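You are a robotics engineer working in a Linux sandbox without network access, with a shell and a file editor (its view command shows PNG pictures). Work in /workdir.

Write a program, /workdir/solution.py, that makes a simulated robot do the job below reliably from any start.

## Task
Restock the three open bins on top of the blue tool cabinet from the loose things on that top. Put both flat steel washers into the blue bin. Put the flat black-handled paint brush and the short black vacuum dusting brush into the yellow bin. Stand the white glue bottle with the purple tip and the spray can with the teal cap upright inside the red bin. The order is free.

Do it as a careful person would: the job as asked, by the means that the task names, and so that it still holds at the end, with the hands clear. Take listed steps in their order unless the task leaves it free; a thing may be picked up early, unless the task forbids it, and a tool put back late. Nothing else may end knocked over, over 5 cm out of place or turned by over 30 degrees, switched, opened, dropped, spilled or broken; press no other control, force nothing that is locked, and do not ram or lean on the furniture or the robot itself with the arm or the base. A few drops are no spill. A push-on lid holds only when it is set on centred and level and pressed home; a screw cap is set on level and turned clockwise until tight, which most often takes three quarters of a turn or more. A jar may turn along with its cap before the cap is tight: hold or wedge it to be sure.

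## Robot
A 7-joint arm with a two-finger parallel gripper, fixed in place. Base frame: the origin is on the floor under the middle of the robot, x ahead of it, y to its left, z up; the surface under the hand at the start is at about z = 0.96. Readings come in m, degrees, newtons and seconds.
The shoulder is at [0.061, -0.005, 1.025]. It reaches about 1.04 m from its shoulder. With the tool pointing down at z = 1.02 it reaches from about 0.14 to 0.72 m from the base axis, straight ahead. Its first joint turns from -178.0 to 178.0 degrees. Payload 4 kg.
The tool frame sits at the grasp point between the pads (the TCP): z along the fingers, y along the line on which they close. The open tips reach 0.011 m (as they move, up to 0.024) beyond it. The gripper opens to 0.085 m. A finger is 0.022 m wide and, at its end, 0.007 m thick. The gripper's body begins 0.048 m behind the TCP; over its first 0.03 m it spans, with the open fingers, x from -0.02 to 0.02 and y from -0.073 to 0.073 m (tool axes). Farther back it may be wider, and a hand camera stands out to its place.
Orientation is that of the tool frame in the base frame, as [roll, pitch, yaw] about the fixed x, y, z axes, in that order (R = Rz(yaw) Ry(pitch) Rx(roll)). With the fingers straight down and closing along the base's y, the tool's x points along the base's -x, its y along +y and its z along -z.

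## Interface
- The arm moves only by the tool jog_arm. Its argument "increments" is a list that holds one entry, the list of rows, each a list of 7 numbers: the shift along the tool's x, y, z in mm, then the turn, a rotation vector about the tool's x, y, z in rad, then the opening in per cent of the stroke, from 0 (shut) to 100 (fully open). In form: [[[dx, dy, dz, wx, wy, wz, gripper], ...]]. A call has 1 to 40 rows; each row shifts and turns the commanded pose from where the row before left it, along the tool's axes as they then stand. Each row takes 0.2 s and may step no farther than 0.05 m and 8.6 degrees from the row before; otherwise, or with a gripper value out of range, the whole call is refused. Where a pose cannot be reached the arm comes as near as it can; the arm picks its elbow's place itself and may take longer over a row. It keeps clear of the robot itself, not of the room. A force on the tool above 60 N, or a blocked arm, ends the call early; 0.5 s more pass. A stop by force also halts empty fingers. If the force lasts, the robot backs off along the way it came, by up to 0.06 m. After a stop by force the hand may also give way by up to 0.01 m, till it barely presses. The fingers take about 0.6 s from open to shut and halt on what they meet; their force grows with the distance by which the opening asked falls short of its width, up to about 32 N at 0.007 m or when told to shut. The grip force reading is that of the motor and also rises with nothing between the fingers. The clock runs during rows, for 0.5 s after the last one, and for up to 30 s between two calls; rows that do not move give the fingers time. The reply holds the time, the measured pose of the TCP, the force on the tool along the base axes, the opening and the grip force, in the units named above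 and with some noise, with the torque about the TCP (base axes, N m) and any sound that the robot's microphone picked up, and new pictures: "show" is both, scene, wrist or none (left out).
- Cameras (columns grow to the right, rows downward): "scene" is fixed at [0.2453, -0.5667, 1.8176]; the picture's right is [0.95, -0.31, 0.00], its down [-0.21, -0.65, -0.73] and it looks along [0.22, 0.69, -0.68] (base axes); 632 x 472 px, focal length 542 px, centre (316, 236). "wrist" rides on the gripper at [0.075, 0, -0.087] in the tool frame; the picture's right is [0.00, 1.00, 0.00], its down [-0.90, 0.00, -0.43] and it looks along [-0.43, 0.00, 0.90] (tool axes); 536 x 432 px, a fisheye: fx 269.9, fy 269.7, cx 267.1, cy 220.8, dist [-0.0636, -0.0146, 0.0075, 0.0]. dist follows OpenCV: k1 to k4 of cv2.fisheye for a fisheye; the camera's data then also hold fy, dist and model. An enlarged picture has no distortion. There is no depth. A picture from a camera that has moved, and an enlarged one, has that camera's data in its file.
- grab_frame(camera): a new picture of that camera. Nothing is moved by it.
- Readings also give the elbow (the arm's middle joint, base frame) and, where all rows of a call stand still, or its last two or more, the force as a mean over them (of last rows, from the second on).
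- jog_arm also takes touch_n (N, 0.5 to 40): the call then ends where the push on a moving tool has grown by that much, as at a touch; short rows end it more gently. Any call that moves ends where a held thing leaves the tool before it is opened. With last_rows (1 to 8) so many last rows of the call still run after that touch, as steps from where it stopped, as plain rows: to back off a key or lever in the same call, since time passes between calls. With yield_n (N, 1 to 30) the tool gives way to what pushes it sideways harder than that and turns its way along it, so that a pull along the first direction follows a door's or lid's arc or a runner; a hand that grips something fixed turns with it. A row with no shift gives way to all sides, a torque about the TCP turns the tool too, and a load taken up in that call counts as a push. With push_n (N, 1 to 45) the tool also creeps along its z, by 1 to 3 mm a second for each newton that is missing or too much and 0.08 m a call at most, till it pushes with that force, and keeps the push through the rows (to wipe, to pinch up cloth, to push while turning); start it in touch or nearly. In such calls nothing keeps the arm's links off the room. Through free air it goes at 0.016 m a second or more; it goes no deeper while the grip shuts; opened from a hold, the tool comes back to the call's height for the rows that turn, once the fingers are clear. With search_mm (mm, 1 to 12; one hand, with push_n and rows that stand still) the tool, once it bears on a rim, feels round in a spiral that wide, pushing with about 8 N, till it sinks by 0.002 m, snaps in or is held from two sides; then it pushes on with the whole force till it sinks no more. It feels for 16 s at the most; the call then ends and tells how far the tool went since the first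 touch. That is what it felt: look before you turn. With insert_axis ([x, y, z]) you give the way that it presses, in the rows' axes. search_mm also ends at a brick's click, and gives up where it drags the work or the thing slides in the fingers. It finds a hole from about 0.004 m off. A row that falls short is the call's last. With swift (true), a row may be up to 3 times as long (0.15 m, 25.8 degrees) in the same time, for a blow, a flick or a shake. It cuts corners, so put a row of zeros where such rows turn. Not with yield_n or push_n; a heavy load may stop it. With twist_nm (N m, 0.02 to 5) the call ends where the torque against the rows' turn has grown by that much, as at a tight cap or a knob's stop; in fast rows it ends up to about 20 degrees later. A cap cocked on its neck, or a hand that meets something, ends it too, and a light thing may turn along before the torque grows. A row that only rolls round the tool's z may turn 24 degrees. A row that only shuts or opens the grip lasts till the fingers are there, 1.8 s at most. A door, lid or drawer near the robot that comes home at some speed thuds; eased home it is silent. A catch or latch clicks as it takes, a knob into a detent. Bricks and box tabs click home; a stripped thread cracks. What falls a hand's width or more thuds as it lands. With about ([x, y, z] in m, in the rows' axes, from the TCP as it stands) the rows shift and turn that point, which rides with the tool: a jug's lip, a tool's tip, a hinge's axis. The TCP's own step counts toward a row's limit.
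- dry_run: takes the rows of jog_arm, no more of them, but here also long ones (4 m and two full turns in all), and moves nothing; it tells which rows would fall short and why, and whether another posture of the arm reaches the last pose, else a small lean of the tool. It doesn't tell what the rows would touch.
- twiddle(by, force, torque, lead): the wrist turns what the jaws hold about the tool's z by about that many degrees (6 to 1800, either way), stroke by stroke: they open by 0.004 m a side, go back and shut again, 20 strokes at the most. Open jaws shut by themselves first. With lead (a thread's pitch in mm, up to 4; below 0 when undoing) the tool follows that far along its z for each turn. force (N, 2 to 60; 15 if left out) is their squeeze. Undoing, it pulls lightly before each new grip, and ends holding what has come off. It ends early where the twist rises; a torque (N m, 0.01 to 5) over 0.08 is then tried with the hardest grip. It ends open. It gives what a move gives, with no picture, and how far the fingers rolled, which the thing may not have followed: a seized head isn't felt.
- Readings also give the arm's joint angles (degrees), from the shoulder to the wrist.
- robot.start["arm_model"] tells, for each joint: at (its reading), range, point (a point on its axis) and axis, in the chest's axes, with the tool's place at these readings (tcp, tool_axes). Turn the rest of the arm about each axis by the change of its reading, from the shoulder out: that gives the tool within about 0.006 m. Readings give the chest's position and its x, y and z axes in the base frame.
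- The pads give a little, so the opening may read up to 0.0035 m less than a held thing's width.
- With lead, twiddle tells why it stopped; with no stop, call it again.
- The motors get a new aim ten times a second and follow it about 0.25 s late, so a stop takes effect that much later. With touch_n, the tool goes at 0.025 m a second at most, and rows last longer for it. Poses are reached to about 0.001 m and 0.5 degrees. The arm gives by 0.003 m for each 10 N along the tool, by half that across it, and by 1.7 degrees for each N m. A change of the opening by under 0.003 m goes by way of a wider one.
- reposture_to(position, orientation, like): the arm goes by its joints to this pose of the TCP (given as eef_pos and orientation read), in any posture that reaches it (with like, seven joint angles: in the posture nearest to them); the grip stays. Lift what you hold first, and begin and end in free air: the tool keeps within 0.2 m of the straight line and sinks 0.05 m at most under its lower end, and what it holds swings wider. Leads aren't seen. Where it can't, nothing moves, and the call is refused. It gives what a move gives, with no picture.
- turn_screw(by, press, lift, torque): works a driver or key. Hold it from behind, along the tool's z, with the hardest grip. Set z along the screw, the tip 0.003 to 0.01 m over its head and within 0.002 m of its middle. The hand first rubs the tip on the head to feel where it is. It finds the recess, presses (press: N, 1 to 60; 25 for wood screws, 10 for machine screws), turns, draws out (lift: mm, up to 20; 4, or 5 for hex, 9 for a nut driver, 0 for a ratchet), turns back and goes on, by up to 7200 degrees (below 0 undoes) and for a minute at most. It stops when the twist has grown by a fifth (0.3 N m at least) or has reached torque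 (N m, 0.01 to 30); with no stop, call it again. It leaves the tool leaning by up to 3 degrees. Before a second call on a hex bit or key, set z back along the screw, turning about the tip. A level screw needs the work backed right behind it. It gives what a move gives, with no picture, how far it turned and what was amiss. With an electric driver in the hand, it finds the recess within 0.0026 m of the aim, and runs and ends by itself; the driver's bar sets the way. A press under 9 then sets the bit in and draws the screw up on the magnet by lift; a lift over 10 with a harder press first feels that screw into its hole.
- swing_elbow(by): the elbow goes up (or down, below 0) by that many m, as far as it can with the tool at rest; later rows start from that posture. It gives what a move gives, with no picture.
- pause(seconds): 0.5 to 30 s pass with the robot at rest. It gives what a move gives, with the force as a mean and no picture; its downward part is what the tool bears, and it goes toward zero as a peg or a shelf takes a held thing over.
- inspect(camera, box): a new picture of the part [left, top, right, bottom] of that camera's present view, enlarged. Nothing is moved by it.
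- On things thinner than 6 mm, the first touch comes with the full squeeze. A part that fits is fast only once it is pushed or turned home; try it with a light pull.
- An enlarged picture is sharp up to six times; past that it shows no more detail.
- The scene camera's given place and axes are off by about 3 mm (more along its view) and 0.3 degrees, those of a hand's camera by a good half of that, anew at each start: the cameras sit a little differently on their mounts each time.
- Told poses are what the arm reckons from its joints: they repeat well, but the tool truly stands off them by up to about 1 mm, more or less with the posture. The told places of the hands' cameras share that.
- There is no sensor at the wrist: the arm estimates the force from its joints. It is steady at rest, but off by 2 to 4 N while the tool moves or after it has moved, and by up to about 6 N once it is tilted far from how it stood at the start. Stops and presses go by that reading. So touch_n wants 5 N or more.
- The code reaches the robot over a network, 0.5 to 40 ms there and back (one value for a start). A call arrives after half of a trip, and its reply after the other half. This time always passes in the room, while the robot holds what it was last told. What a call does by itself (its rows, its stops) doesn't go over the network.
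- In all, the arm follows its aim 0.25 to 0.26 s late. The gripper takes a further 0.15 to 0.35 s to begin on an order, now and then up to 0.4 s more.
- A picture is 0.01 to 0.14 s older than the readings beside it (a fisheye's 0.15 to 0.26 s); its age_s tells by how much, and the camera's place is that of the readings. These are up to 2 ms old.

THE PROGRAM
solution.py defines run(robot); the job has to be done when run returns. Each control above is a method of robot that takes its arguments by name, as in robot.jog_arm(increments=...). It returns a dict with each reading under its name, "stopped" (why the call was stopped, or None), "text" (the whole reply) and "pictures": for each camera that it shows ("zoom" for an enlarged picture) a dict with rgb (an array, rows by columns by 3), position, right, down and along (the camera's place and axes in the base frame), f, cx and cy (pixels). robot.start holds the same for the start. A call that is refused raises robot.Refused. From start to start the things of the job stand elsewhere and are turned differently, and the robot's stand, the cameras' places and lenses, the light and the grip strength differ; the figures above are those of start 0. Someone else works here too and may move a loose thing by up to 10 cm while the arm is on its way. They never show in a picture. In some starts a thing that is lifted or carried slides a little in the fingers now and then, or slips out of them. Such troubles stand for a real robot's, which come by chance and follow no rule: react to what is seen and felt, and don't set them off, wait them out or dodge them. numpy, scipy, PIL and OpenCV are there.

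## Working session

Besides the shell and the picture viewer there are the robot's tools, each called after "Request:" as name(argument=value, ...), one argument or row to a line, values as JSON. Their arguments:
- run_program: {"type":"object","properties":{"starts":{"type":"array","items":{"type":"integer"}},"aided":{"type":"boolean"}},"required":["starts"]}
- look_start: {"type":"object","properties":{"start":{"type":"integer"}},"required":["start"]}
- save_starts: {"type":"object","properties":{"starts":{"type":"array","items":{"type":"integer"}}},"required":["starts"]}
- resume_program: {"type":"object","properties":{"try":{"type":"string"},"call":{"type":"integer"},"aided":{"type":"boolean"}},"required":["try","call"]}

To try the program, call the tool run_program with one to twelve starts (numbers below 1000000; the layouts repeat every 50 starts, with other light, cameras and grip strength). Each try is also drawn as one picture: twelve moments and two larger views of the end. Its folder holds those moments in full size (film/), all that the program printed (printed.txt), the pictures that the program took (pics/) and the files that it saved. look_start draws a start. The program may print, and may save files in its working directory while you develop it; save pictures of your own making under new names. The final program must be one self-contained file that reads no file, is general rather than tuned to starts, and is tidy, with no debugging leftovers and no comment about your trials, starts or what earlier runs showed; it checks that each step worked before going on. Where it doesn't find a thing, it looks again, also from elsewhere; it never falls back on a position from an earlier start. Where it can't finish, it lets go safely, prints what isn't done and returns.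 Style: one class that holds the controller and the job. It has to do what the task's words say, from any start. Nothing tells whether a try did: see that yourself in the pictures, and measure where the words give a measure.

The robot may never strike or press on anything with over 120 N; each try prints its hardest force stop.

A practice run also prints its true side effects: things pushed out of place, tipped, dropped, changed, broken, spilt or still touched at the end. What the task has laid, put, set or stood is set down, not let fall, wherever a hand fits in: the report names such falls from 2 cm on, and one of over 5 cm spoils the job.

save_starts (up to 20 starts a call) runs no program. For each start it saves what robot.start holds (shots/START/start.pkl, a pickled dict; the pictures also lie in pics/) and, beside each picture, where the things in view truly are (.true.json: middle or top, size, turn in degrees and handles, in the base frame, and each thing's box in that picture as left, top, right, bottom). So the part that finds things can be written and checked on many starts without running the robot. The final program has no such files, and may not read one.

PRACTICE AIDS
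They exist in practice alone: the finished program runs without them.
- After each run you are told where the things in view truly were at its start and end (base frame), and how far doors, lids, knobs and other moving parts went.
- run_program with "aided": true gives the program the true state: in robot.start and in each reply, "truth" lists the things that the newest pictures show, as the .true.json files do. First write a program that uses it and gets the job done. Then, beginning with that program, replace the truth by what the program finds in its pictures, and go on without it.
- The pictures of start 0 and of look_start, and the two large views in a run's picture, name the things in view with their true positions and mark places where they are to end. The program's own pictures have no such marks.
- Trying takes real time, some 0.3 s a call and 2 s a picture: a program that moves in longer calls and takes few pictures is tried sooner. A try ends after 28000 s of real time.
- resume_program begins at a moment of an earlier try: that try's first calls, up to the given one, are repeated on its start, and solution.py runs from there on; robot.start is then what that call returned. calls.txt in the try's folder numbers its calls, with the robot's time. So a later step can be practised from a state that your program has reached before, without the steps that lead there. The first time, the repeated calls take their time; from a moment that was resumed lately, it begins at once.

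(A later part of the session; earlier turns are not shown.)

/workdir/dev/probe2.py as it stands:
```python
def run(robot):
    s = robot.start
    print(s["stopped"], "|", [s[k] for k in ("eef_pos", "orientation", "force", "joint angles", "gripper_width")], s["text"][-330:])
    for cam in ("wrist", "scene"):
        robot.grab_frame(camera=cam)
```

```bash
cd /workdir && sed -n 900,1495p solution.py
```

```text
    # ---------------------------------------------------------------- planning

    def obstacles(self, without=None):
        """What the hand keeps well clear of, and the low things that it may come close to."""
        things = [thing for thing in self.things + sum(self.contents.values(), [])
                  if thing is not without]
        high = [thing for thing in things if thing.kind in TALL] + list(self.bins.values())
        return (high + [self.cabinet] if self.cabinet else high,
                [thing for thing in things if thing.kind not in TALL])

    def strain(self, poses):
        """A penalty for tool poses near the end of the arm's reach or of a joint, elbow up."""
        upper, fore, hand = self.links
        x, z = poses[..., :3, 0], poses[..., :3, 2]
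        wrist = poses[..., :3, 3] - hand * z - self.shoulder
        span, level = np.linalg.norm(wrist, axis=-1), np.linalg.norm(wrist[..., :2], axis=-1)
        rise = np.arctan2(wrist[..., 2], level) + np.arccos(
            np.clip((upper ** 2 + span ** 2 - fore ** 2) / (2 * upper * span), -1, 1))
        elbow = wrist * (upper * np.cos(rise) / level)[..., None]
        elbow[..., 2] = upper * np.sin(rise)
        forearm = wrist - elbow
        forearm /= np.linalg.norm(forearm, axis=-1, keepdims=True)
        bend = np.arccos(np.clip((forearm * z).sum(-1), -1, 1))
        hinge = np.cross(forearm, z)
        roll = np.arctan2((x * hinge).sum(-1), (x * np.cross(z, hinge)).sum(-1))
        return (over(span, upper + fore - 0.022, 0.005) + over(-span, -0.33, 0.015)
                + over(bend, 1.9, 0.05) + over(-bend, -0.3, 0.08) + over(abs(roll), 2.45, 0.12)
                + over(-elbow[..., 2], -0.21, 0.02))

    @staticmethod
    def room(poses, opening, bodies, load=None):
        """The clearance of the hand, with a load (points in the tool frame), at each pose."""
        balls = hand_balls(opening)
        middles = apply(poses, balls[:, :3])
        above_mat = middles[..., 2] - TOP + FAR * (balls[:, 2] > -0.015)
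        room = (np.minimum(distance(middles, bodies), above_mat) - balls[:, 3]).min(-1)
        if load is None:
            return room
        return np.minimum(room, distance(apply(poses, load), bodies).min(-1))

    @staticmethod
    def crowding(room, wanted):
        return over(-room, -wanted, wanted / 2) + over(-room, -wanted / 4, 0.001)

    @staticmethod
    def grips(kind, spin, pitch, roll, at):
        """Tool poses that grip a thing, in its ground frame. With a pitch the camera goes up."""
        width = JOB[kind].width
        if "brush" in kind:
            spin = np.pi * np.round(spin / np.pi)
        height, depth = {"spray can": (0.117, 0.011),
                         "glue bottle": (0.1415, 0.013),
                         "dusting brush": (0.018, 0.012)}.get(kind, (0, 0))
        low_corner = 0 if depth else np.clip(0.05 * pitch, -0.0105, 0.0105)
        grips = (shift(at, 0, height) @ turn(z=spin) @ turn(y=-pitch) @ turn(x=roll) @ DOWN
                 @ shift(low_corner, 0, depth - tip_reach(width)))
        lowest = apply(grips, tip_corners(width))[..., 2].min(-1)
        return shift(z=np.maximum((0.003 if depth else 0) - lowest, 0)) @ grips

    def pick_cost(self, thing, grips):
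        """The cost of coming down to each grip and of lifting the thing."""
        high, low = self.obstacles(without=thing)
        opening, poses = JOB[thing.kind].come, (thing.base @ grips)[:, None]
        way = poses @ shift(z=-HOVER * np.array([0, 0.4, 1]))
        lifted = shift(z=np.array([0.03, 0.15])) @ poses
        way = np.concatenate([way, lifted[:, :1]], 1)
        return (self.crowding(self.room(way, opening, high).min(1), 0.016)
                + 0.5 * self.crowding(self.room(poses[:, 0], opening, low) + 0.002, 0.008)
                + self.strain(way).max(1) + self.strain(lifted[:, 1]))

    def placings(self, thing, grips, choices, checks=5):
        """For grips and choices within PLACING: poses over the bin, poses in it, and their cost."""
        x, y, yaw, lean_x, lean_y, gap, gate_x, gate_y, gate_lean = choices.T
        job, is_tall = JOB[thing.kind], thing.kind in TALL
        target = self.bins[job.bin].base
        if is_tall:
            lean_x = lean_y = gap = gate_x = gate_y = gate_lean = 0 * x
        held = np.linalg.inv(grips)
        load = apply(held @ thing.rest, skin(thing.solids))
        spot = lean(lean_x, lean_y) @ turn(z=yaw - heading_of(grips)) @ grips
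        spot[:, :3, 3] = apply(target, np.column_stack([x, y, 0 * x])) - 0.015 * spot[:, :3, 2]
        lowest = np.minimum(apply(spot, load)[..., 2].min(-1),
                            apply(spot, tip_corners(job.width))[..., 2].min(-1))
        spot = shift(z=TOP + BIN_FLOOR + gap - lowest) @ spot
        outward = target[:2, 3] / np.linalg.norm(target[:2, 3])
        gate = lean(*np.outer(outward, gate_lean)) @ spot
        gate[:, :3, 3] = spot[:, :3, 3] + np.column_stack([gate_x, gate_y, 0 * x + 0.145])
        way = np.concatenate([spot[:, None], between(shift(z=NEAR) @ spot, gate, checks)], 1)
        high, low = self.obstacles(without=thing)
        lies = spot @ held
        cost = (self.crowding(self.room(way, job.go, high, load[:, None]).min(1), 0.012)
                + 0.3 * self.crowding(self.room(spot, job.go, low, load) + 0.004, 0.01)
                + self.strain(way).max(1)
                + over(lies[:, 2, 3], TOP + BIN_FLOOR, 0.012) + (1 - lies[:, 2, 2]) * 5
                + (gate_x ** 2 + gate_y ** 2) * 30 + gate_lean ** 2 + 0.1 * yaw ** 2)
        others = [other.base for other in self.things
                  if other is not thing and self.bin_of(other) == job.bin]
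        depth = np.sign(target[:2, 0] @ outward) * (np.linalg.inv(target) @ lies)[:, 0, 3]
        if is_tall:     # the first of two goes to the far end, out of the way of the second
            cost += self.crowding(distance(apply(spot, load), high).min(-1), 0.024)
            cost += 0 if others else over(0.045, depth, 0.01)
        elif thing.kind == "washer":
            cost += over(0.06, aside(lies, others[0]), 0.02) if others else over(0.03, depth, 0.03)
        return gate, spot, cost

    def plan_grip(self, thing, pitches):
        """The grip, within a range of pitches, that best suits both a thing's place and its bin."""
        def cost(tries):
            grips = self.grips(thing.kind, *tries[:, :4].T)
            pitch, roll, at = tries[:, 1:4].T
            return (self.pick_cost(thing, grips) + self.placings(thing, grips, tries[:, 4:])[2]
                    + 1.5 * pitch ** 2 + (roll / 0.5) ** 2 + (at / 0.05) ** 2)

        job = JOB[thing.kind]
        spin = -heading_of(thing.base)
        low = np.r_[spin - np.pi, pitches[0], -job.roll, job.span, PLACING[0]]
        high = np.r_[spin + np.pi, pitches[1], job.roll, 0, PLACING[1]]
        axis = heading_of(aligned(self.bins[job.bin].base, self.cabinet.base))
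        seeds = [(spin, pitch, 0, job.span / 3, x, 0, axis, 0, 0, 0, 0, 0, 0.15)
                 for pitch in np.clip((0, 0.25, 0.5), *pitches) for x in (-0.045, 0, 0.045)]
        best, cost = self.minimise(cost, low, high, 1200, 22, 170, seeds)
        return self.grips(thing.kind, *best[:4]), best[4:], cost

    def raisings(self, thing, bases, choices, by_middle=False):
        """For choices within RAISING: frames that tip a fallen thing up, grips, and their cost.

        It is taken by its head, or else by its middle, where the bottle is as wide as the can.
        """
        like = "spray can" if by_middle else thing.kind
        job, (spin, pitch, short, swing, x, y) = JOB[like], choices.T[..., None]
        share, tilt = np.linspace(0, 1, 7), tilt_of(thing)
        edge = (thing.rest @ shift(TALL[thing.kind]))[0, 3]
        frames = (bases[..., None, :, :] @ shift(edge + share * x, share * y)
                  @ turn(z=share * swing) @ turn(y=-share * tilt) @ shift(-edge) @ thing.rest)
        grips = (shift(z=-0.04 * by_middle)
                 @ self.grips(like, spin + np.pi * (pitch < 0), pitch, 0, 0) @ shift(z=-short))
        way = with_approaches(frames @ grips)
        high, low = self.obstacles(without=thing)
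        room = distance(apply(frames, skin(thing.solids)), high + low).min(-1)
        foot = (np.linalg.inv(self.cabinet.base) @ frames[:, -1])[:, :2, 3]
        tips = apply(way[:, 0], tip_corners(job.come))[..., 2].min(-1) - TOP
        effort = (over(max(job.pitch[0], tilt - 0.67), abs(pitch), 0.1) + short / 0.002
                  + 3 * (spin * tilt) ** 2 + swing ** 2 + 100 * (x ** 2 + y ** 2))
        cost = (self.crowding(self.room(way, job.come, high).min(1), 0.012)
                + self.crowding(self.room(way[:, 0], job.width, high), 0.012)
                + over(np.minimum(room[:, 0], 0.01), room.min(1), 0.004)
                + over(0.05, room[:, -1], 0.03) + over(abs(foot) + 0.055, MAT, 0.003).sum(1)
                + over(0.005, tips, 0.001) + self.strain(way).max(1) + effort[:, 0])
        return frames, grips[:, 0], cost

    def plan_drag(self, thing):
        """Where the fingers press on a lying thing, and the shift that draws it into the open."""
        def touches(tries):
            at, yaw, pitch, roll = tries[:, :4].T
            corner = shift(np.clip(0.1 * pitch, -0.011, 0.011), np.clip(0.05 * roll, -0.008, 0.008))
            return (thing.base @ top @ shift(at) @ turn(z=yaw + spin)
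                    @ turn(y=-pitch) @ turn(x=-roll) @ DOWN @ corner @ shift(z=-tip_reach(AJAR)))

        def taking(bases, choices):
            if is_fallen(thing):
                return self.raisings(thing, bases, choices)[2]
            yaw, at = choices.T
            poses = bases @ self.grips(thing.kind, spin + yaw, 0.3 * job.pitch[1], 0, at)
            return 3 * self.pick_cost(thing, np.linalg.inv(thing.base) @ poses) + 200 * at ** 2

        def cost(tries):
            at, yaw, pitch, roll, x, y = tries[:, :6].T
            moves = shift(*np.linspace([0 * x, 0 * y], [x, y], 14, axis=-1))
            way = with_approaches(moves @ touches(tries)[:, None])
            room = distance(apply(moves, outside), high + low).min(-1)
            return (self.crowding(self.room(way, AJAR, high).min(1) - 0.004, 0.01)
                    + self.strain(way).max(1)
                    + over(np.minimum(room[:, 0], 0.01), room.min(1), 0.004)
                    + over(-abs(pitch), -0.25, 0.25) + pitch ** 2 + 4 * roll ** 2 + 0.1 * yaw ** 2
                    + 30 * (x ** 2 + y ** 2) + 200 * at ** 2
                    + taking(moves[:, -1] @ thing.base, tries[:, 6:]))

        job, spin = JOB[thing.kind], -heading_of(thing.base)
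        if is_fallen(thing):
            top, choices = shift(-0.03, 0, 2 * TALL[thing.kind]), RAISING
        else:
            top, choices = shift(z=FLAT[thing.kind].top), [(-np.pi, job.span), (np.pi, 0)]
        high, low = self.obstacles(without=thing)
        outside = apply(thing.base @ thing.rest, skin(thing.solids))
        presses = [(job.span, -2.4, -0.9, -0.9, -0.2, -0.2),
                   (-job.span / 2, 2.4, 0.9, 0.9, 0.1, 0.2)]
        best, cost = self.minimise(cost, *np.hstack([presses, choices]), 1500, 22, 150)
        return touches(best[None])[0], shift(*best[4:6]), cost

    def clearance(self, poses):
        """The room round the hand at each pose, and how high its load is, which may droop."""
        (high, low), opening = self.obstacles(), max(self.opening, self.reading["gripper_width"])
        room = self.room(poses, opening, high)
        if not self.held:
            return room, 0 * room
        load = apply(poses @ self.held.base @ self.held.rest, skin(self.held.solids))
        load[..., 2] -= 0.15 * np.linalg.norm(load[..., :2] - poses[..., None, :2, 3], axis=-1)
        height = load[..., 2].min(-1) - TOP
        near = np.minimum(distance(load, high), distance(load, low) + 0.012).min(-1)
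        return np.min([room, near, height + 0.008], axis=0), height

    def way_costs(self, ways, count):
        """How badly ways with the same ends lack room or reach, and how long and high they are."""
        (poses, length), ends = stations(ways, count), to_pose(ways[0, [0, -1]])
        gone = np.linalg.norm(poses[..., None, :3, 3] - ends[:, :3, 3], axis=-1)
        wanted = (self.clearance(ends)[0] + 0.1 * np.maximum(gone - 0.04, 0)).min(-1)
        room, height = self.clearance(poses)
        trouble = (over(np.minimum(wanted, 0.025) - room, 0.001, 0.004)
                   + np.maximum(self.strain(poses) - (self.strain(ends) * (gone < 0.1)).max(-1), 0))
        risk = 50 * np.maximum(height - LOW, 0)
        if self.held:
            if self.held.kind in TALL:
                trouble += over(1 - (poses @ self.held.base)[..., 2, 2], 0.002, 0.02)
            for colour, box in self.bins.items():
                local = apply(np.linalg.inv(box.base), poses[..., :3, 3])
                above = (np.abs(local[..., :2]) - 0.015 < BIN_ROOM).all(-1) & (height > LOW)
                risk += above * (4 if colour == JOB[self.held.kind].bin else 8)
        return trouble.max(1), length * (1 + risk.mean(1))

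    def plan_way(self, start, goal):
        """Waypoints (place, lean and yaw) on which the hand gets from a start to a goal freely.

        A load stays low as far as the first of them, and then goes over a wall by a short hop.
        """
        def ways(tries):
            points = np.tile(ends[[0, 0, 0, 1, 1]], (len(tries), 1, 1))
            detour = tries.reshape(-1, 3, 4)
            points[:, 1:3] += detour[:, :1, 3:] * (ends[1] - ends[0]) * (1, 1, 0, 1, 1, 1)
            points[:, 1:3, :3] += detour[:, :1, :3]
            points[:, 2:4, :3] += detour[:, 1:, :3]
            points[:, 2:4, 3:5] += detour[:, 1:, 3:] * outward
            return points

        def cost(tries):
            return sum(self.way_costs(ways(tries), 36))

        def trouble(choice):
            return self.way_costs(ways(choice[None]), 120)[0][0]

        ends = np.array([start, to_vector(goal)])
        outward = ends[:, :2] / np.linalg.norm(ends[:, :2], axis=1, keepdims=True)
        bounds, runs = DETOURS.copy(), [(0, 0, 0, 0)]
        if self.held:
            runs += [(x, 0, 0, 1) for x in (-0.14, -0.19, -0.24)]
        else:
            bounds[:, :4] = 0
        rises = np.maximum(np.r_[TOP, 1.07:1.34:0.03][:, None] - ends[:, 2], 0)
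        seeds = np.array([(*run, 0, 0, first, leaning, 0, 0, second, leaning)
                          for run in runs for first, second in rises for leaning in (0, 0.2)])
        best = seeds[cost(seeds).argmin()]
        if self.held or trouble(best) > 0.05:
            best, _ = self.minimise(cost, *bounds, 300, 24, 80, seeds)
        if trouble(best) > 6:
            raise RuntimeError("there is no free way for the hand")
        return ways(best[None])[0, 1:]

    # ---------------------------------------------------------------- moving

    def here(self):
        """The commanded place, lean and yaw, the yaw counted as the last joint is wound."""
< truncated lines 262-287 >
... None
            raise RuntimeError(f"the {kind} slipped out of the fingers")
        if self.held and "heard: pop" in self.reading["text"]:
            raise RuntimeError("a cap came off")
        return arrived

    def follow(self, waypoints, pace, **options):
        """Go through waypoints by steps of the pace; tell whether the last one was reached."""
        points = [self.here()]
        for waypoint in waypoints:
            way = waypoint - points[-1]
            swing = np.hypot(np.linalg.norm(way[3:5]), way[5]) / min(0.11, 4 * pace)
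            count = int(np.ceil(max(np.linalg.norm(way[:3]) / pace, swing) - 0.01))
            points += [*np.linspace(points[-1], waypoint, count + 1)[1:]]
        poses = to_pose(np.array(points[1:] + points[-1:] * 2))
        return all(self.jog(poses[first:first + 40], **options)
                   for first in range(0, len(poses), 40))

    def slide(self, *poses, pace=0.015, **options):
        """Go along short straight lines that are known to be free."""
        waypoints = to_vector(np.array(poses))
        waypoints[:, 5] = self.here()[5] + wrap(waypoints[:, 5] - self.here()[5])
        return self.follow(waypoints, pace, **options)

    def drive(self, waypoints, pace):
        """Go along a planned way; where the arm falls short, go on with the elbow higher."""
        for _ in range(3):
            if self.follow(waypoints, pace, **self.guard):
                return
            if self.reading["stopped"] or np.linalg.norm(self.reading["force"]) > 12:
                self.slide(shift(z=0.02) @ self.pose)
                break
            self.reading = self.robot.swing_elbow(by=0.3)
            self.aim = self.pose
            waypoints = self.plan_way(self.here(), to_pose(waypoints[-1]))
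        raise RuntimeError("the arm did not get where it was sent")

    def travel(self, goal):
        """Go to a pose by a free way."""
        self.aim = self.pose
        self.drive(self.plan_way(self.here(), goal), CARRY if self.held else 0.04)

    def unwind(self, azimuth):
        """Bring the arm back into one plane before its elbow's drift winds a joint to its stop."""
        if abs(self.reading["joint angles"][2]) > 35:
            with suppress(self.robot.Refused):
                self.reading = self.robot.reposture_to(
                    position=self.reading["eef_pos"], orientation=self.reading["orientation"],
                    like=[-float(np.degrees(azimuth)), 15, 0, 60, 0, 80, 0])

    def touch_down(self, goal):
        """Sink to a pose, or a little below it, until the tool or its load bears on something."""
        for _ in range(4):
            before = self.pose[2, 3]
            self.slide(shift(z=-0.005) @ goal, pace=0.0015, touch_n=6)
            if self.pose[2, 3] < goal[2, 3] + 0.001 or before - self.pose[2, 3] < 0.0015:
                return
            self.slide(shift(z=0.001) @ self.aim)

    def set_fingers(self, opening):
        if opening != self.opening:
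            self.opening = opening
            self.jog([self.aim] * 3)

    # ---------------------------------------------------------------- the job

    def approach(self, thing):
        """Bring the open fingers round a thing that is seen to be still there; give the plan."""
        doubted = False
        for attempt in range(8):
            self.look_from(thing.base[:3, 3])
            seen = self.look_again(thing, from_afar=True)
            if not seen:
                raise RuntimeError(f"the {thing.kind} is not where it was")
            trusted = doubted and apart(seen.base, thing.base) < 0.008
            off_centre = aside(seen.base, thing.base) > 0.03
            thing.base, thing.rest, doubted = seen.base, seen.rest, False
            if off_centre:
                continue
            may_drag = attempt < 5 and not self.is_in_place(thing)
            if is_fallen(thing):
                may_drag = may_drag and tilt_of(thing) > 1.45   # the fingers slide off a slope
                if (self.stand_up(thing, WORST / 2) or (may_drag and self.drag(thing))
                        or self.stand_up(thing, WORST)):
                    continue
                raise RuntimeError(f"the hand has no room to stand the {thing.kind} up")
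            grip, choice, cost = self.plan_grip(thing, JOB[thing.kind].pitch)
            tight = cost > 8 or self.pick_cost(thing, grip[None])[0] > 1.5
            if tight and may_drag and thing.kind in FLAT and self.drag(thing):
                continue
            if cost > WORST and thing.kind == "washer":     # the pads' corners hold it less surely
                grip, choice, cost = self.plan_grip(thing, (0, 0.65))
            if cost > WORST:
                if self.is_in_place(thing):
                    self.stowed.append(thing)
                raise RuntimeError(f"the hand has no room for the {thing.kind}")
            goal = thing.base @ grip
            self.set_fingers(JOB[thing.kind].come)
            self.travel(goal @ shift(z=-HOVER))
            if ((trusted or self.is_unchanged(thing))
                    and self.slide(shift(z=0.005) @ goal, pace=0.005, touch_n=8)
                    and (trusted or self.is_unchanged(thing))):
                return grip, choice
            self.slide(goal @ shift(z=-HOVER))
            doubted = True
        raise RuntimeError(f"the fingers do not get round the {thing.kind}")

    def stand_up(self, thing, limit):
        """Tip a fallen thing up unless that costs over the limit; tell whether it was tried."""
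        def plan(by_middle):
            choice, cost = self.minimise(
                lambda tries: self.raisings(thing, thing.base, tries, by_middle)[2],
                *RAISING, 1200, 20)
            return cost + 2 * by_middle, by_middle, choice

        cost, by_middle, choice = min(plan(False), plan(True))
        if cost > limit:
            return False
        (frames,), (grip,), _ = self.raisings(thing, thing.base, choice[None], by_middle)
        poses, opening = frames @ grip, STROKE if by_middle else JOB[thing.kind].come
        self.set_fingers(opening)
        self.travel(poses[0] @ shift(z=-HOVER))
        if self.slide(poses[0], pace=0.005, touch_n=8):
            self.set_fingers(0)
            if self.holds(thing.kind) and self.slide(*shift(z=0.004) @ poses[1:], pace=0.01):
                self.touch_down(poses[-1])
                thing.base, thing.rest = frames[-1], np.eye(4)
            self.set_fingers(opening)
        self.slide(self.aim @ shift(z=-HOVER))
        return True

    def drag(self, thing):
        """Draw a lying thing into the open under the fingertips; tell whether it was tried."""
        touch, move, cost = self.plan_drag(thing)
        if cost > WORST or np.linalg.norm(move[:2, 3]) < 0.006:
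            return False
        self.set_fingers(AJAR)
        self.travel(touch @ shift(z=-HOVER))
        if self.slide(shift(z=0.005) @ touch, pace=0.005, touch_n=8):
            self.touch_down(touch)
            self.slide(shift(z=-0.001) @ self.aim, shift(z=-0.001) @ move @ self.aim, pace=0.004)
            thing.base = move @ thing.base
        self.slide(self.aim @ shift(z=-HOVER))
        return True

    def pick(self, thing, grip):
        job, goal = JOB[thing.kind], thing.base @ grip
        if thing.kind in ("washer", "paint brush"):
            self.touch_down(shift(z=-0.001) @ goal)
            self.slide(shift(z=-0.0008) @ self.aim)
        else:
            self.slide(goal, pace=0.005, touch_n=8)
        for opening in job.squeeze:
            self.set_fingers(opening)
        if not self.holds(thing.kind) or self.reading["gripper_width"] > job.width + 0.007:
            self.set_fingers(job.come)
            self.slide(goal @ shift(z=-HOVER))
            raise RuntimeError(f"the grip on the {thing.kind} failed")
        self.things = [other for other in self.things if other is not thing]
        self.held = body(thing.kind, np.linalg.inv(grip), thing.rest)
        self.held.retreat = shift(z=LIFT) @ goal    # from here it can be set down again

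    def sag(self):
        """How far a held can has slid down in the fingers: its cap then looks smaller."""
        if self.held.kind != "spray can":
            return 0
        view, sags = self.glance(), np.arange(0, 0.06, 0.001)
        cap = apply(self.pose @ self.held.base @ shift(z=-sags), ring(0.033, 0.171))
        seen = (colour_mask(view, "teal").sum(0) > 5).sum()
        return sags[np.abs(np.ptp(project(view, cap)[0], axis=1) - seen).argmin()]

    def carry(self, goal):
        """Lift the load and take it to a pose, unless a look on the way shows something moved."""
        start = self.here()
        start[2] = max(start[2], self.held.retreat[2, 3])
        way = self.plan_way(start, goal)
        for waypoint, pace in ((start, 0.006), (way[0], CARRY)):
            self.drive([waypoint], pace)
            if self.sag() > 0.01:
                self.held.retreat = self.aim
                raise RuntimeError(f"the {self.held.kind} slid in the fingers")
        if self.look_round([self.glance(), self.glance("scene")]):
            return False
        self.drive(way[1:], CARRY)
        return True

    def place(self, thing, grip, choice):
        def placings(tries):
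            return self.placings(thing, np.tile(grip, (len(tries), 1, 1)), tries, checks=13)

        job = JOB[thing.kind]
        for _ in range(4):
            choice, _ = self.minimise(lambda tries: placings(tries)[2], *PLACING, 300, 12, 100,
                                      [choice])
            (gate,), (spot,), _ = placings(choice[None])
            near = shift(z=NEAR) @ spot
            descent = between(gate, near, 13)
            roomy = (self.clearance(descent)[0] > 0.009) & (descent[:, 2, 3] > spot[2, 3] + 0.04)
            if not self.carry(descent[np.cumprod(roomy[1:]).sum()]):
                continue
            if self.slide(near, pace=0.005, touch_n=8):
                self.touch_down(shift(z=-choice[5]) @ spot)
            elif self.pose[2, 3] - self.sag() > spot[2, 3] + 0.01:
                self.slide(gate)
                continue
            self.stowed.append(body(thing.kind, self.pose @ self.held.base))
            self.held = None
            self.set_fingers(job.go)
            self.slide(max(near, self.aim, key=lambda pose: pose[2, 3]), gate, pace=0.012)
            return
        raise RuntimeError(f"the {thing.kind} does not go into the {job.bin} bin")

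    def stow(self, thing):
        colour = JOB[thing.kind].bin
        grip, choice = self.approach(thing)
        self.pick(thing, grip)
        self.place(thing, grip, choice)
        known = len(self.things)
        self.look_into(colour)
        arrived = [other for other in self.things[known:] if other.kind == thing.kind]
        if not arrived:
            raise RuntimeError(f"the {thing.kind} is not to be seen in the {colour} bin")
        self.stowed.append(arrived[0])

    def put_back(self):
        """Set what is in the hand down on the mat again, or failing that on what is below it.

        The can is set down firmly: that presses its cap home again if it has come off.
        """
        kind = self.held.kind
        with suppress(RuntimeError):
            self.travel(self.held.retreat)
        if self.held:
            self.held = None
            self.slide(shift(z=TOP - self.aim[2, 3]) @ self.aim, pace=0.002,
                       touch_n=25 if kind == "spray can" else 7)
            self.set_fingers(JOB[kind].come)
            self.slide(self.aim @ shift(z=-HOVER))

    def straighten(self, colour):
        """Draw a bin that was knocked aside back to its place, by the top of a side wall."""
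        def ways(tries):
            at, side, pitch = tries.T
            grips = (shift(at, np.copysign(0.073, side), 0.109) @ turn(y=-pitch) @ DOWN
                     @ shift(z=-tip_reach(0)))
            return between(aligned(box.base, home) @ grips, home @ grips, 5)

        def cost(tries):
            way = with_approaches(ways(tries))
            return (self.crowding(self.room(way, opening, others).min(1), 0.012)
                    + self.strain(way).max(1) + tries ** 2 @ (50, 0, 1))

        box, home, opening = self.bins[colour], self.homes[colour], 0.025
        others = [thing for thing in self.obstacles()[0] if thing is not box]
        best, lowest = self.minimise(cost, (-0.07, -1, 0), (0.07, 1, 0.6))
        if lowest > WORST:
            raise RuntimeError(f"the hand has no room to draw the {colour} bin back")
        way = ways(best[None])[0]
        self.set_fingers(opening)
        self.travel(way[0] @ shift(z=-HOVER))
        if self.slide(way[0], pace=0.005, touch_n=8):
            self.set_fingers(0)
            self.slide(way[-1], pace=0.004, touch_n=15)
            self.set_fingers(opening)
            self.move_bin(colour, self.aim @ np.linalg.inv(way[0]) @ box.base)
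        self.slide(self.aim @ shift(z=-HOVER))

    def work(self, failures):
        """See where everything is and stow it, first what has given the least trouble."""
        self.survey()
        while todo := [thing for thing in self.things if not self.is_done(thing)
                       and failures[thing.kind] < ATTEMPTS * JOB[thing.kind].count]:
            todo.sort(key=lambda thing: list(JOB).index(thing.kind))
            thing = min(todo, key=lambda thing: failures[thing.kind] // 3)
            failures[thing.kind] += 1
            self.stow(thing)
        for colour in self.knocked_aside():
            if failures[colour] < ATTEMPTS / 2:
                failures[colour] += 1
                self.straighten(colour)
                raise RuntimeError(f"the {colour} bin had to be drawn back to its place")
        for kind in filter(self.missing, JOB):
            if failures[kind] < ATTEMPTS * JOB[kind].count:
                failures[kind] += JOB[kind].count
                raise RuntimeError(f"a {kind} is not to be seen")

    def run(self):
        failures = Counter()
        for _ in range(4 * ATTEMPTS):
            try:
                self.work(failures)
                break
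            except (RuntimeError, self.robot.Refused) as trouble:
                print(f"Looking again: {trouble}.")
            with suppress(RuntimeError, self.robot.Refused):
                if self.held:
                    self.put_back()
        with suppress(RuntimeError, self.robot.Refused):
            if self.cabinet:
                self.look_from((self.cabinet.base @ shift(-0.15))[:3, 3], 0.42)
        for kind, job in JOB.items():
            done = sum(thing.kind == kind and self.is_done(thing) for thing in self.things)
            if done < job.count:
                print(f"Not done: {job.count - done} {kind} for the {job.bin} bin.")
        for colour in self.knocked_aside():
            print(f"Not done: the {colour} bin is not back in its place.")


def run(robot):
    Restocker(robot).run()
```

```bash
cd /workdir && cat runs/065_start2037/printed.txt; sed -n 180,200p runs/065_start2037/calls.txt | cut -c1-220; ls runs/065_start2037
```

```text
Looking again: the washer slipped out of the fingers.
Looking again: the washer slipped out of the fingers.
Looking again: the hand has no room for the washer.
180 305.4 s jog_arm
181 305.4 s grab_frame
182 305.4 s grab_frame
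183 308.8 s jog_arm
184 308.8 s grab_frame
185 308.9 s grab_frame
186 311.3 s jog_arm
187 312.4 s jog_arm
188 314.4 s jog_arm
189 315.9 s jog_arm
190 322.1 s jog_arm
191 327.5 s jog_arm
192 329.4 s jog_arm
193 329.4 s grab_frame
194 329.4 s inspect
195 331.0 s jog_arm
196 331.0 s grab_frame
197 331.1 s inspect
198 332.6 s jog_arm
199 332.6 s grab_frame
200 332.7 s inspect
calls.txt
film
film.png
pics
printed.txt
solution.py
```

```bash
cd /workdir && cp dev/probe2.py solution.py && echo swapped
```

```text
swapped
```

Request:
resume_program(
  try="065_start2037",
  call=191,
)

```text
start 2037: the program ran to its end; ended at 328 s after 2 calls; force stops 0; side effects: none; picture: runs/066_start2037/film.png
truly, at the start (base frame, m): washer middle [0.463, -0.041, 0.961], turned 82.0 degrees; parts bin middle [0.652, -0.004, 1.022], turned -99.0 degrees; washer middle [0.448, -0.151, 0.961], turned -143.0 degrees; black-handled paint brush middle [0.581, 0.15, 0.966], turned -90.0 degrees; parts bin middle [0.707, 0.25, 1.022], turned -90.0 degrees; black dusting brush attachment middle [0.508, 0.252, 0.979], turned -87.0 degrees; glue bottle middle [0.539, -0.249, 1.047], turned 92.0 degrees; parts bin top [0.707, -0.19, 0.964], turned -90.0 degrees; contact cleaner can middle [0.452, -0.261, 1.041], turned 166.0 degrees; lid middle [0.452, -0.261, 1.113], turned 166.0 degrees
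truly, at the end (base frame, m): washer middle [0.461, -0.04, 0.961], turned 80.0 degrees; parts bin middle [0.652, -0.004, 1.022], turned -99.0 degrees; washer middle [0.687, 0.018, 0.965], turned -127.0 degrees; black-handled paint brush middle [0.702, 0.252, 0.97], turned -89.0 degrees; parts bin middle [0.707, 0.25, 1.022], turned -90.0 degrees; black dusting brush attachment middle [0.689, 0.271, 0.994], turned -55.0 degrees; glue bottle middle [0.656, -0.173, 1.051], turned 80.0 degrees; contact cleaner can middle [0.756, -0.185, 1.045], turned 167.0 degrees; lid middle [0.756, -0.185, 1.117], turned 167.0 degrees; parts bin middle [0.707, -0.19, 1.022], turned -90.0 degrees; top tool cabinet drawer middle [0.508, 0.03, 0.841], slid to 0.0 (shut 0.0, open 0.375)
truly, parts that move: top tool cabinet drawer slides from 0 (shut) to 375 (open) mm: 0 at the start, 0 to 0 on the way, 0 at the end; second tool cabinet drawer slides from 0 (shut) to 375 (open) mm: 0 at the start, 0 to 0 on the way, 0 at the end; third tool cabinet drawer slides from 0 (shut) to 375 (open) mm: 0 at the start, 0 to 0 on the way, 0 at the end
None | [[0.4875, -0.1752, 1.2189], [179.8, -25.4, -22.5], [-0.2, 0.9, 1.4], [-5.2, 2.3, 18.2, 78.0, -0.9, 74.5, 0.8], 0.0207] 1.27]
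wrist_torque: [-0.05, 0.06, -0.24]
gripper_width: 0.0207
finger_force: 0.0
joint angles: [-5.2, 2.3, 18.2, 78.0, -0.9, 74.5, 0.8]
elbow: [0.0781, -0.0071, 1.4449]
joints allow a turn about the tool's z of: [170.0, -170.0]
chest position: [-0.0001, 0.0, 1.0249]
chest axes: [[1.0, 0.0, 0.0], [0.0, 1.0, 0.0], [0.0, 0.0, 1.0]]
```

Request:
resume_program(
  try="065_start2037",
  call=190,
)

```text
start 2037: the program ran to its end; ended at 322 s after 2 calls; force stops 0; side effects: none; picture: runs/067_start2037/film.png
truly, at the start (base frame, m): washer middle [0.463, -0.041, 0.961], turned 82.0 degrees; parts bin middle [0.652, -0.004, 1.022], turned -99.0 degrees; washer middle [0.448, -0.151, 0.961], turned -143.0 degrees; black-handled paint brush middle [0.581, 0.15, 0.966], turned -90.0 degrees; parts bin middle [0.707, 0.25, 1.022], turned -90.0 degrees; black dusting brush attachment middle [0.508, 0.252, 0.979], turned -87.0 degrees; glue bottle middle [0.539, -0.249, 1.047], turned 92.0 degrees; parts bin top [0.707, -0.19, 0.964], turned -90.0 degrees; contact cleaner can middle [0.452, -0.261, 1.041], turned 166.0 degrees; lid middle [0.452, -0.261, 1.113], turned 166.0 degrees
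truly, at the end (base frame, m): washer middle [0.461, -0.04, 0.961], turned 80.0 degrees; parts bin middle [0.652, -0.004, 1.022], turned -99.0 degrees; black-handled paint brush middle [0.702, 0.252, 0.97], turned -89.0 degrees; parts bin middle [0.707, 0.25, 1.022], turned -90.0 degrees; black dusting brush attachment middle [0.689, 0.271, 0.994], turned -55.0 degrees; glue bottle middle [0.656, -0.173, 1.051], turned 80.0 degrees; contact cleaner can middle [0.756, -0.185, 1.045], turned 167.0 degrees; top tool cabinet drawer middle [0.508, 0.03, 0.841], slid to 0.0 (shut 0.0, open 0.375); parts bin middle [0.707, -0.19, 1.022], turned -90.0 degrees; second tool cabinet drawer middle [0.508, 0.03, 0.694], slid to 0.0 (shut 0.0, open 0.375); toothbrush middle [0.705, 0.208, 0.972], turned 0.0 degrees; lid middle [0.756, -0.185, 1.117], turned 167.0 degrees
truly, parts that move: top tool cabinet drawer slides from 0 (shut) to 375 (open) mm: 0 at the start, 0 to 0 on the way, 0 at the end; second tool cabinet drawer slides from 0 (shut) to 375 (open) mm: 0 at the start, 0 to 0 on the way, 0 at the end; third tool cabinet drawer slides from 0 (shut) to 375 (open) mm: 0 at the start, 0 to 0 on the way, 0 at the end
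None | [[0.4636, -0.0399, 1.0141], [180.0, 0.0, -144.7], [-1.0, 0.7, 0.0], [11.2, 15.4, 22.1, 95.4, -6.1, 70.4, -132.5], 0.0207] .16]
wrist_torque: [0.03, 0.06, -0.25]
gripper_width: 0.0207
finger_force: 0.0
joint angles: [11.2, 15.4, 22.1, 95.4, -6.1, 70.4, -132.5]
elbow: [0.1731, 0.0159, 1.4299]
joints allow a turn about the tool's z of: [50.0, -360.0]
chest position: [-0.0001, 0.0, 1.0249]
chest axes: [[1.0, 0.0, 0.0], [0.0, 1.0, 0.0], [0.0, 0.0, 1.0]]
```

```bash
cd /workdir && sed -n 200,330p runs/065_start2037/calls.txt | awk '{printf "%s %s %s | ", $1,$2,$4} END{print ""}'
```

```text
200 332.7 inspect | 201 334.2 jog_arm | 202 334.2 grab_frame | 203 334.3 inspect | 204 335.8 jog_arm | 205 335.8 grab_frame | 206 335.9 inspect | 207 335.9 grab_frame | 208 341.2 jog_arm | 209 341.2 grab_frame | 210 341.3 grab_frame | 211 341.3 inspect | 212 343.6 jog_arm | 213 343.6 grab_frame | 214 343.6 grab_frame | 215 343.6 inspect | 216 346.2 jog_arm | 217 346.2 grab_frame | 218 346.3 grab_frame | 219 346.3 inspect | 220 349.3 jog_arm | 221 349.3 grab_frame | 222 349.3 grab_frame | 223 349.6 inspect | 224 353.3 jog_arm | 225 355.6 jog_arm | 226 355.6 grab_frame | 227 355.7 grab_frame | 228 359.0 jog_arm | 229 359.0 grab_frame | 230 359.0 grab_frame | 231 361.6 jog_arm | 232 362.7 jog_arm | 233 364.6 jog_arm | 234 365.9 jog_arm | 235 372.3 jog_arm | 236 376.0 jog_arm | 237 376.0 grab_frame | 238 376.1 grab_frame | 239 379.7 jog_arm | 240 385.9 jog_arm | 241 387.6 jog_arm | 242 387.6 grab_frame | 243 387.6 inspect | 244 389.2 jog_arm | 245 389.2 grab_frame | 246 389.3 inspect | 247 390.8 jog_arm | 248 390.8 grab_frame | 249 390.9 inspect | 250 392.4 jog_arm | 251 392.4 grab_frame | 252 392.5 inspect | 253 394.0 jog_arm | 254 394.1 grab_frame | 255 394.1 inspect | 256 394.1 grab_frame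 | 257 399.1 jog_arm | 258 399.1 grab_frame | 259 399.1 grab_frame | 260 399.2 inspect | 261 401.4 jog_arm | 262 401.4 grab_frame | 263 401.5 grab_frame | 264 401.5 inspect | 265 404.1 jog_arm | 266 404.1 grab_frame | 267 404.2 grab_frame | 268 404.2 inspect | 269 407.0 jog_arm | 270 407.1 grab_frame | 271 407.1 grab_frame | 272 407.3 inspect | 273 414.0 jog_arm | 274 414.0 grab_frame | 275 414.1 inspect | 276 415.6 jog_arm | 277 415.6 grab_frame | 278 415.7 inspect | 279 417.2 jog_arm | 280 417.2 grab_frame | 281 417.3 inspect | 282 418.8 jog_arm | 283 418.8 grab_frame | 284 418.9 inspect | 285 420.4 jog_arm | 286 420.4 grab_frame | 287 420.5 inspect | 288 420.5 grab_frame | 289 425.1 jog_arm | 290 425.1 grab_frame | 291 425.1 grab_frame | 292 425.1 inspect | 293 427.4 jog_arm | 294 427.4 grab_frame | 295 427.4 grab_frame | 296 427.4 inspect | 297 430.1 jog_arm | 298 430.1 grab_frame | 299 430.1 grab_frame | 300 430.1 inspect | 301 433.1 jog_arm | 
```

Request:
resume_program(
  try="065_start2037",
  call=239,
)

```text
start 2037: the program ran to its end; ended at 379 s after 2 calls; force stops 0; side effects: washer is still touched; picture: runs/068_start2037/film.png
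truly, at the start (base frame, m): washer middle [0.463, -0.041, 0.961], turned 82.0 degrees; parts bin middle [0.652, -0.004, 1.022], turned -99.0 degrees; washer middle [0.448, -0.151, 0.961], turned -143.0 degrees; black-handled paint brush middle [0.581, 0.15, 0.966], turned -90.0 degrees; parts bin middle [0.707, 0.25, 1.022], turned -90.0 degrees; black dusting brush attachment middle [0.508, 0.252, 0.979], turned -87.0 degrees; glue bottle middle [0.539, -0.249, 1.047], turned 92.0 degrees; parts bin top [0.707, -0.19, 0.964], turned -90.0 degrees; contact cleaner can middle [0.452, -0.261, 1.041], turned 166.0 degrees; lid middle [0.452, -0.261, 1.113], turned 166.0 degrees
truly, at the end (base frame, m): washer middle [0.605, -0.037, 1.013], turned -39.0 degrees; parts bin middle [0.652, -0.004, 1.022], turned -99.0 degrees; washer middle [0.687, 0.018, 0.965], turned -127.0 degrees; black-handled paint brush middle [0.702, 0.252, 0.97], turned -89.0 degrees; parts bin middle [0.707, 0.25, 1.022], turned -90.0 degrees; black dusting brush attachment middle [0.689, 0.271, 0.994], turned -55.0 degrees; glue bottle middle [0.656, -0.173, 1.051], turned 80.0 degrees; contact cleaner can middle [0.756, -0.185, 1.045], turned 167.0 degrees; parts bin middle [0.707, -0.19, 1.022], turned -90.0 degrees; top tool cabinet drawer middle [0.508, 0.03, 0.841], slid to 0.0 (shut 0.0, open 0.375); lid middle [0.756, -0.185, 1.117], turned 167.0 degrees; toothbrush middle [0.705, 0.208, 0.972], turned 0.0 degrees; second tool cabinet drawer middle [0.508, 0.03, 0.694], slid to 0.0 (shut 0.0, open 0.375)
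truly, parts that move: top tool cabinet drawer slides from 0 (shut) to 375 (open) mm: 0 at the start, 0 to 0 on the way, 0 at the end; second tool cabinet drawer slides from 0 (shut) to 375 (open) mm: 0 at the start, 0 to 0 on the way, 0 at the end; third tool cabinet drawer slides from 0 (shut) to 375 (open) mm: 0 at the start, 0 to 0 on the way, 0 at the end
None | [[0.6036, -0.0338, 1.0352], [-177.1, -11.9, -90.0], [0.7, 0.8, 0.1], [17.9, 32.3, 27.3, 68.1, -2.7, 78.6, -84.1], 0.0238] 9]
wrist_torque: [-0.13, 0.07, -0.12]
gripper_width: 0.0238
finger_force: 10.1
joint angles: [17.9, 32.3, 27.3, 68.1, -2.7, 78.6, -84.1]
elbow: [0.2781, 0.0639, 1.3789]
joints allow a turn about the tool's z of: [120.0, -290.0]
chest position: [-0.0001, 0.0, 1.0249]
chest axes: [[1.0, 0.0, 0.0], [0.0, 1.0, 0.0], [0.0, 0.0, 1.0]]
```

```bash
cd /workdir && cp dev/final_v5.py solution.py && grep -n "def here" solution.py && sed -n 1158,1196p solution.py; ls runs/065_start2037/pics | tail -60 | head -40; ls runs/065_start2037/film
```

```text
1159:    def here(self):

    def here(self):
        """The commanded place, lean and yaw, the yaw counted as the last joint is wound."""
        vector = to_vector(self.aim)
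        wound = np.radians(self.reading["joint angles"][6]) + np.arctan2(vector[1], vector[0])
        vector[5] = wound + wrap(vector[5] - wound)
        return vector

    def holds(self, kind):
        """Whether the fingers squeeze something as wide as a thing of this kind."""
        return (JOB[kind].least < self.reading["gripper_width"]
                and self.reading["finger_force"] > 1.5
                and "left the tool" not in (self.reading["stopped"] or ""))

    def jog(self, poses, **options):
        """Go through poses, one to a row; tell whether the tool has got to the last."""
        poses = np.array([self.aim, *poses])
        steps = np.linalg.inv(poses[:-1]) @ poses[1:]
        rows = np.column_stack([1000 * steps[:, :3, 3],
                                Rotation.from_matrix(steps[:, :3, :3]).as_rotvec(),
                                np.full(len(steps), 100 * self.opening / STROKE)])
        self.reading = self.robot.jog_arm(increments=[rows.tolist()], **options)
        arrived = not self.reading["stopped"] and apart(poses[-1], self.pose) < 0.008
        way = np.concatenate(between(poses[:-1], poses[1:], 12))
        self.aim = poses[-1] if arrived else way[apart(way, self.pose).argmin()]
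        if not arrived and apart(self.aim, self.pose) > 0.003:
            self.aim = self.pose
        if self.held and not self.holds(self.held.kind):
            kind, self.held = self.held.kind, None
            raise RuntimeError(f"the {kind} slipped out of the fingers")
        if self.held and "heard: pop" in self.reading["text"]:
            raise RuntimeError("a cap came off")
        return arrived

    def follow(self, waypoints, pace, **options):
        """Go through waypoints by steps of the pace; tell whether the last one was reached."""
        points = [self.here()]
        for waypoint in waypoints:
            way = waypoint - points[-1]
280_zoom.json
280_zoom.png
282_wrist.json
282_wrist.png
283_scene.json
283_scene.png
284_zoom.json
284_zoom.png
286_wrist.json
286_wrist.png
287_scene.json
287_scene.png
288_zoom.json
288_zoom.png
290_wrist.json
290_wrist.png
291_scene.json
291_scene.png
292_zoom.json
292_zoom.png
294_wrist.json
294_wrist.png
295_zoom.json
295_zoom.png
297_wrist.json
297_wrist.png
298_zoom.json
298_zoom.png
300_wrist.json
300_wrist.png
301_zoom.json
301_zoom.png
303_wrist.json
303_wrist.png
304_zoom.json
304_zoom.png
306_wrist.json
306_wrist.png
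307_zoom.json
307_zoom.png
00_0s.png
01_39s.png
02_88s.png
03_131s.png
04_185s.png
05_239s.png
06_295s.png
07_336s.png
08_349s.png
09_394s.png
10_420s.png
11_433s.png
```

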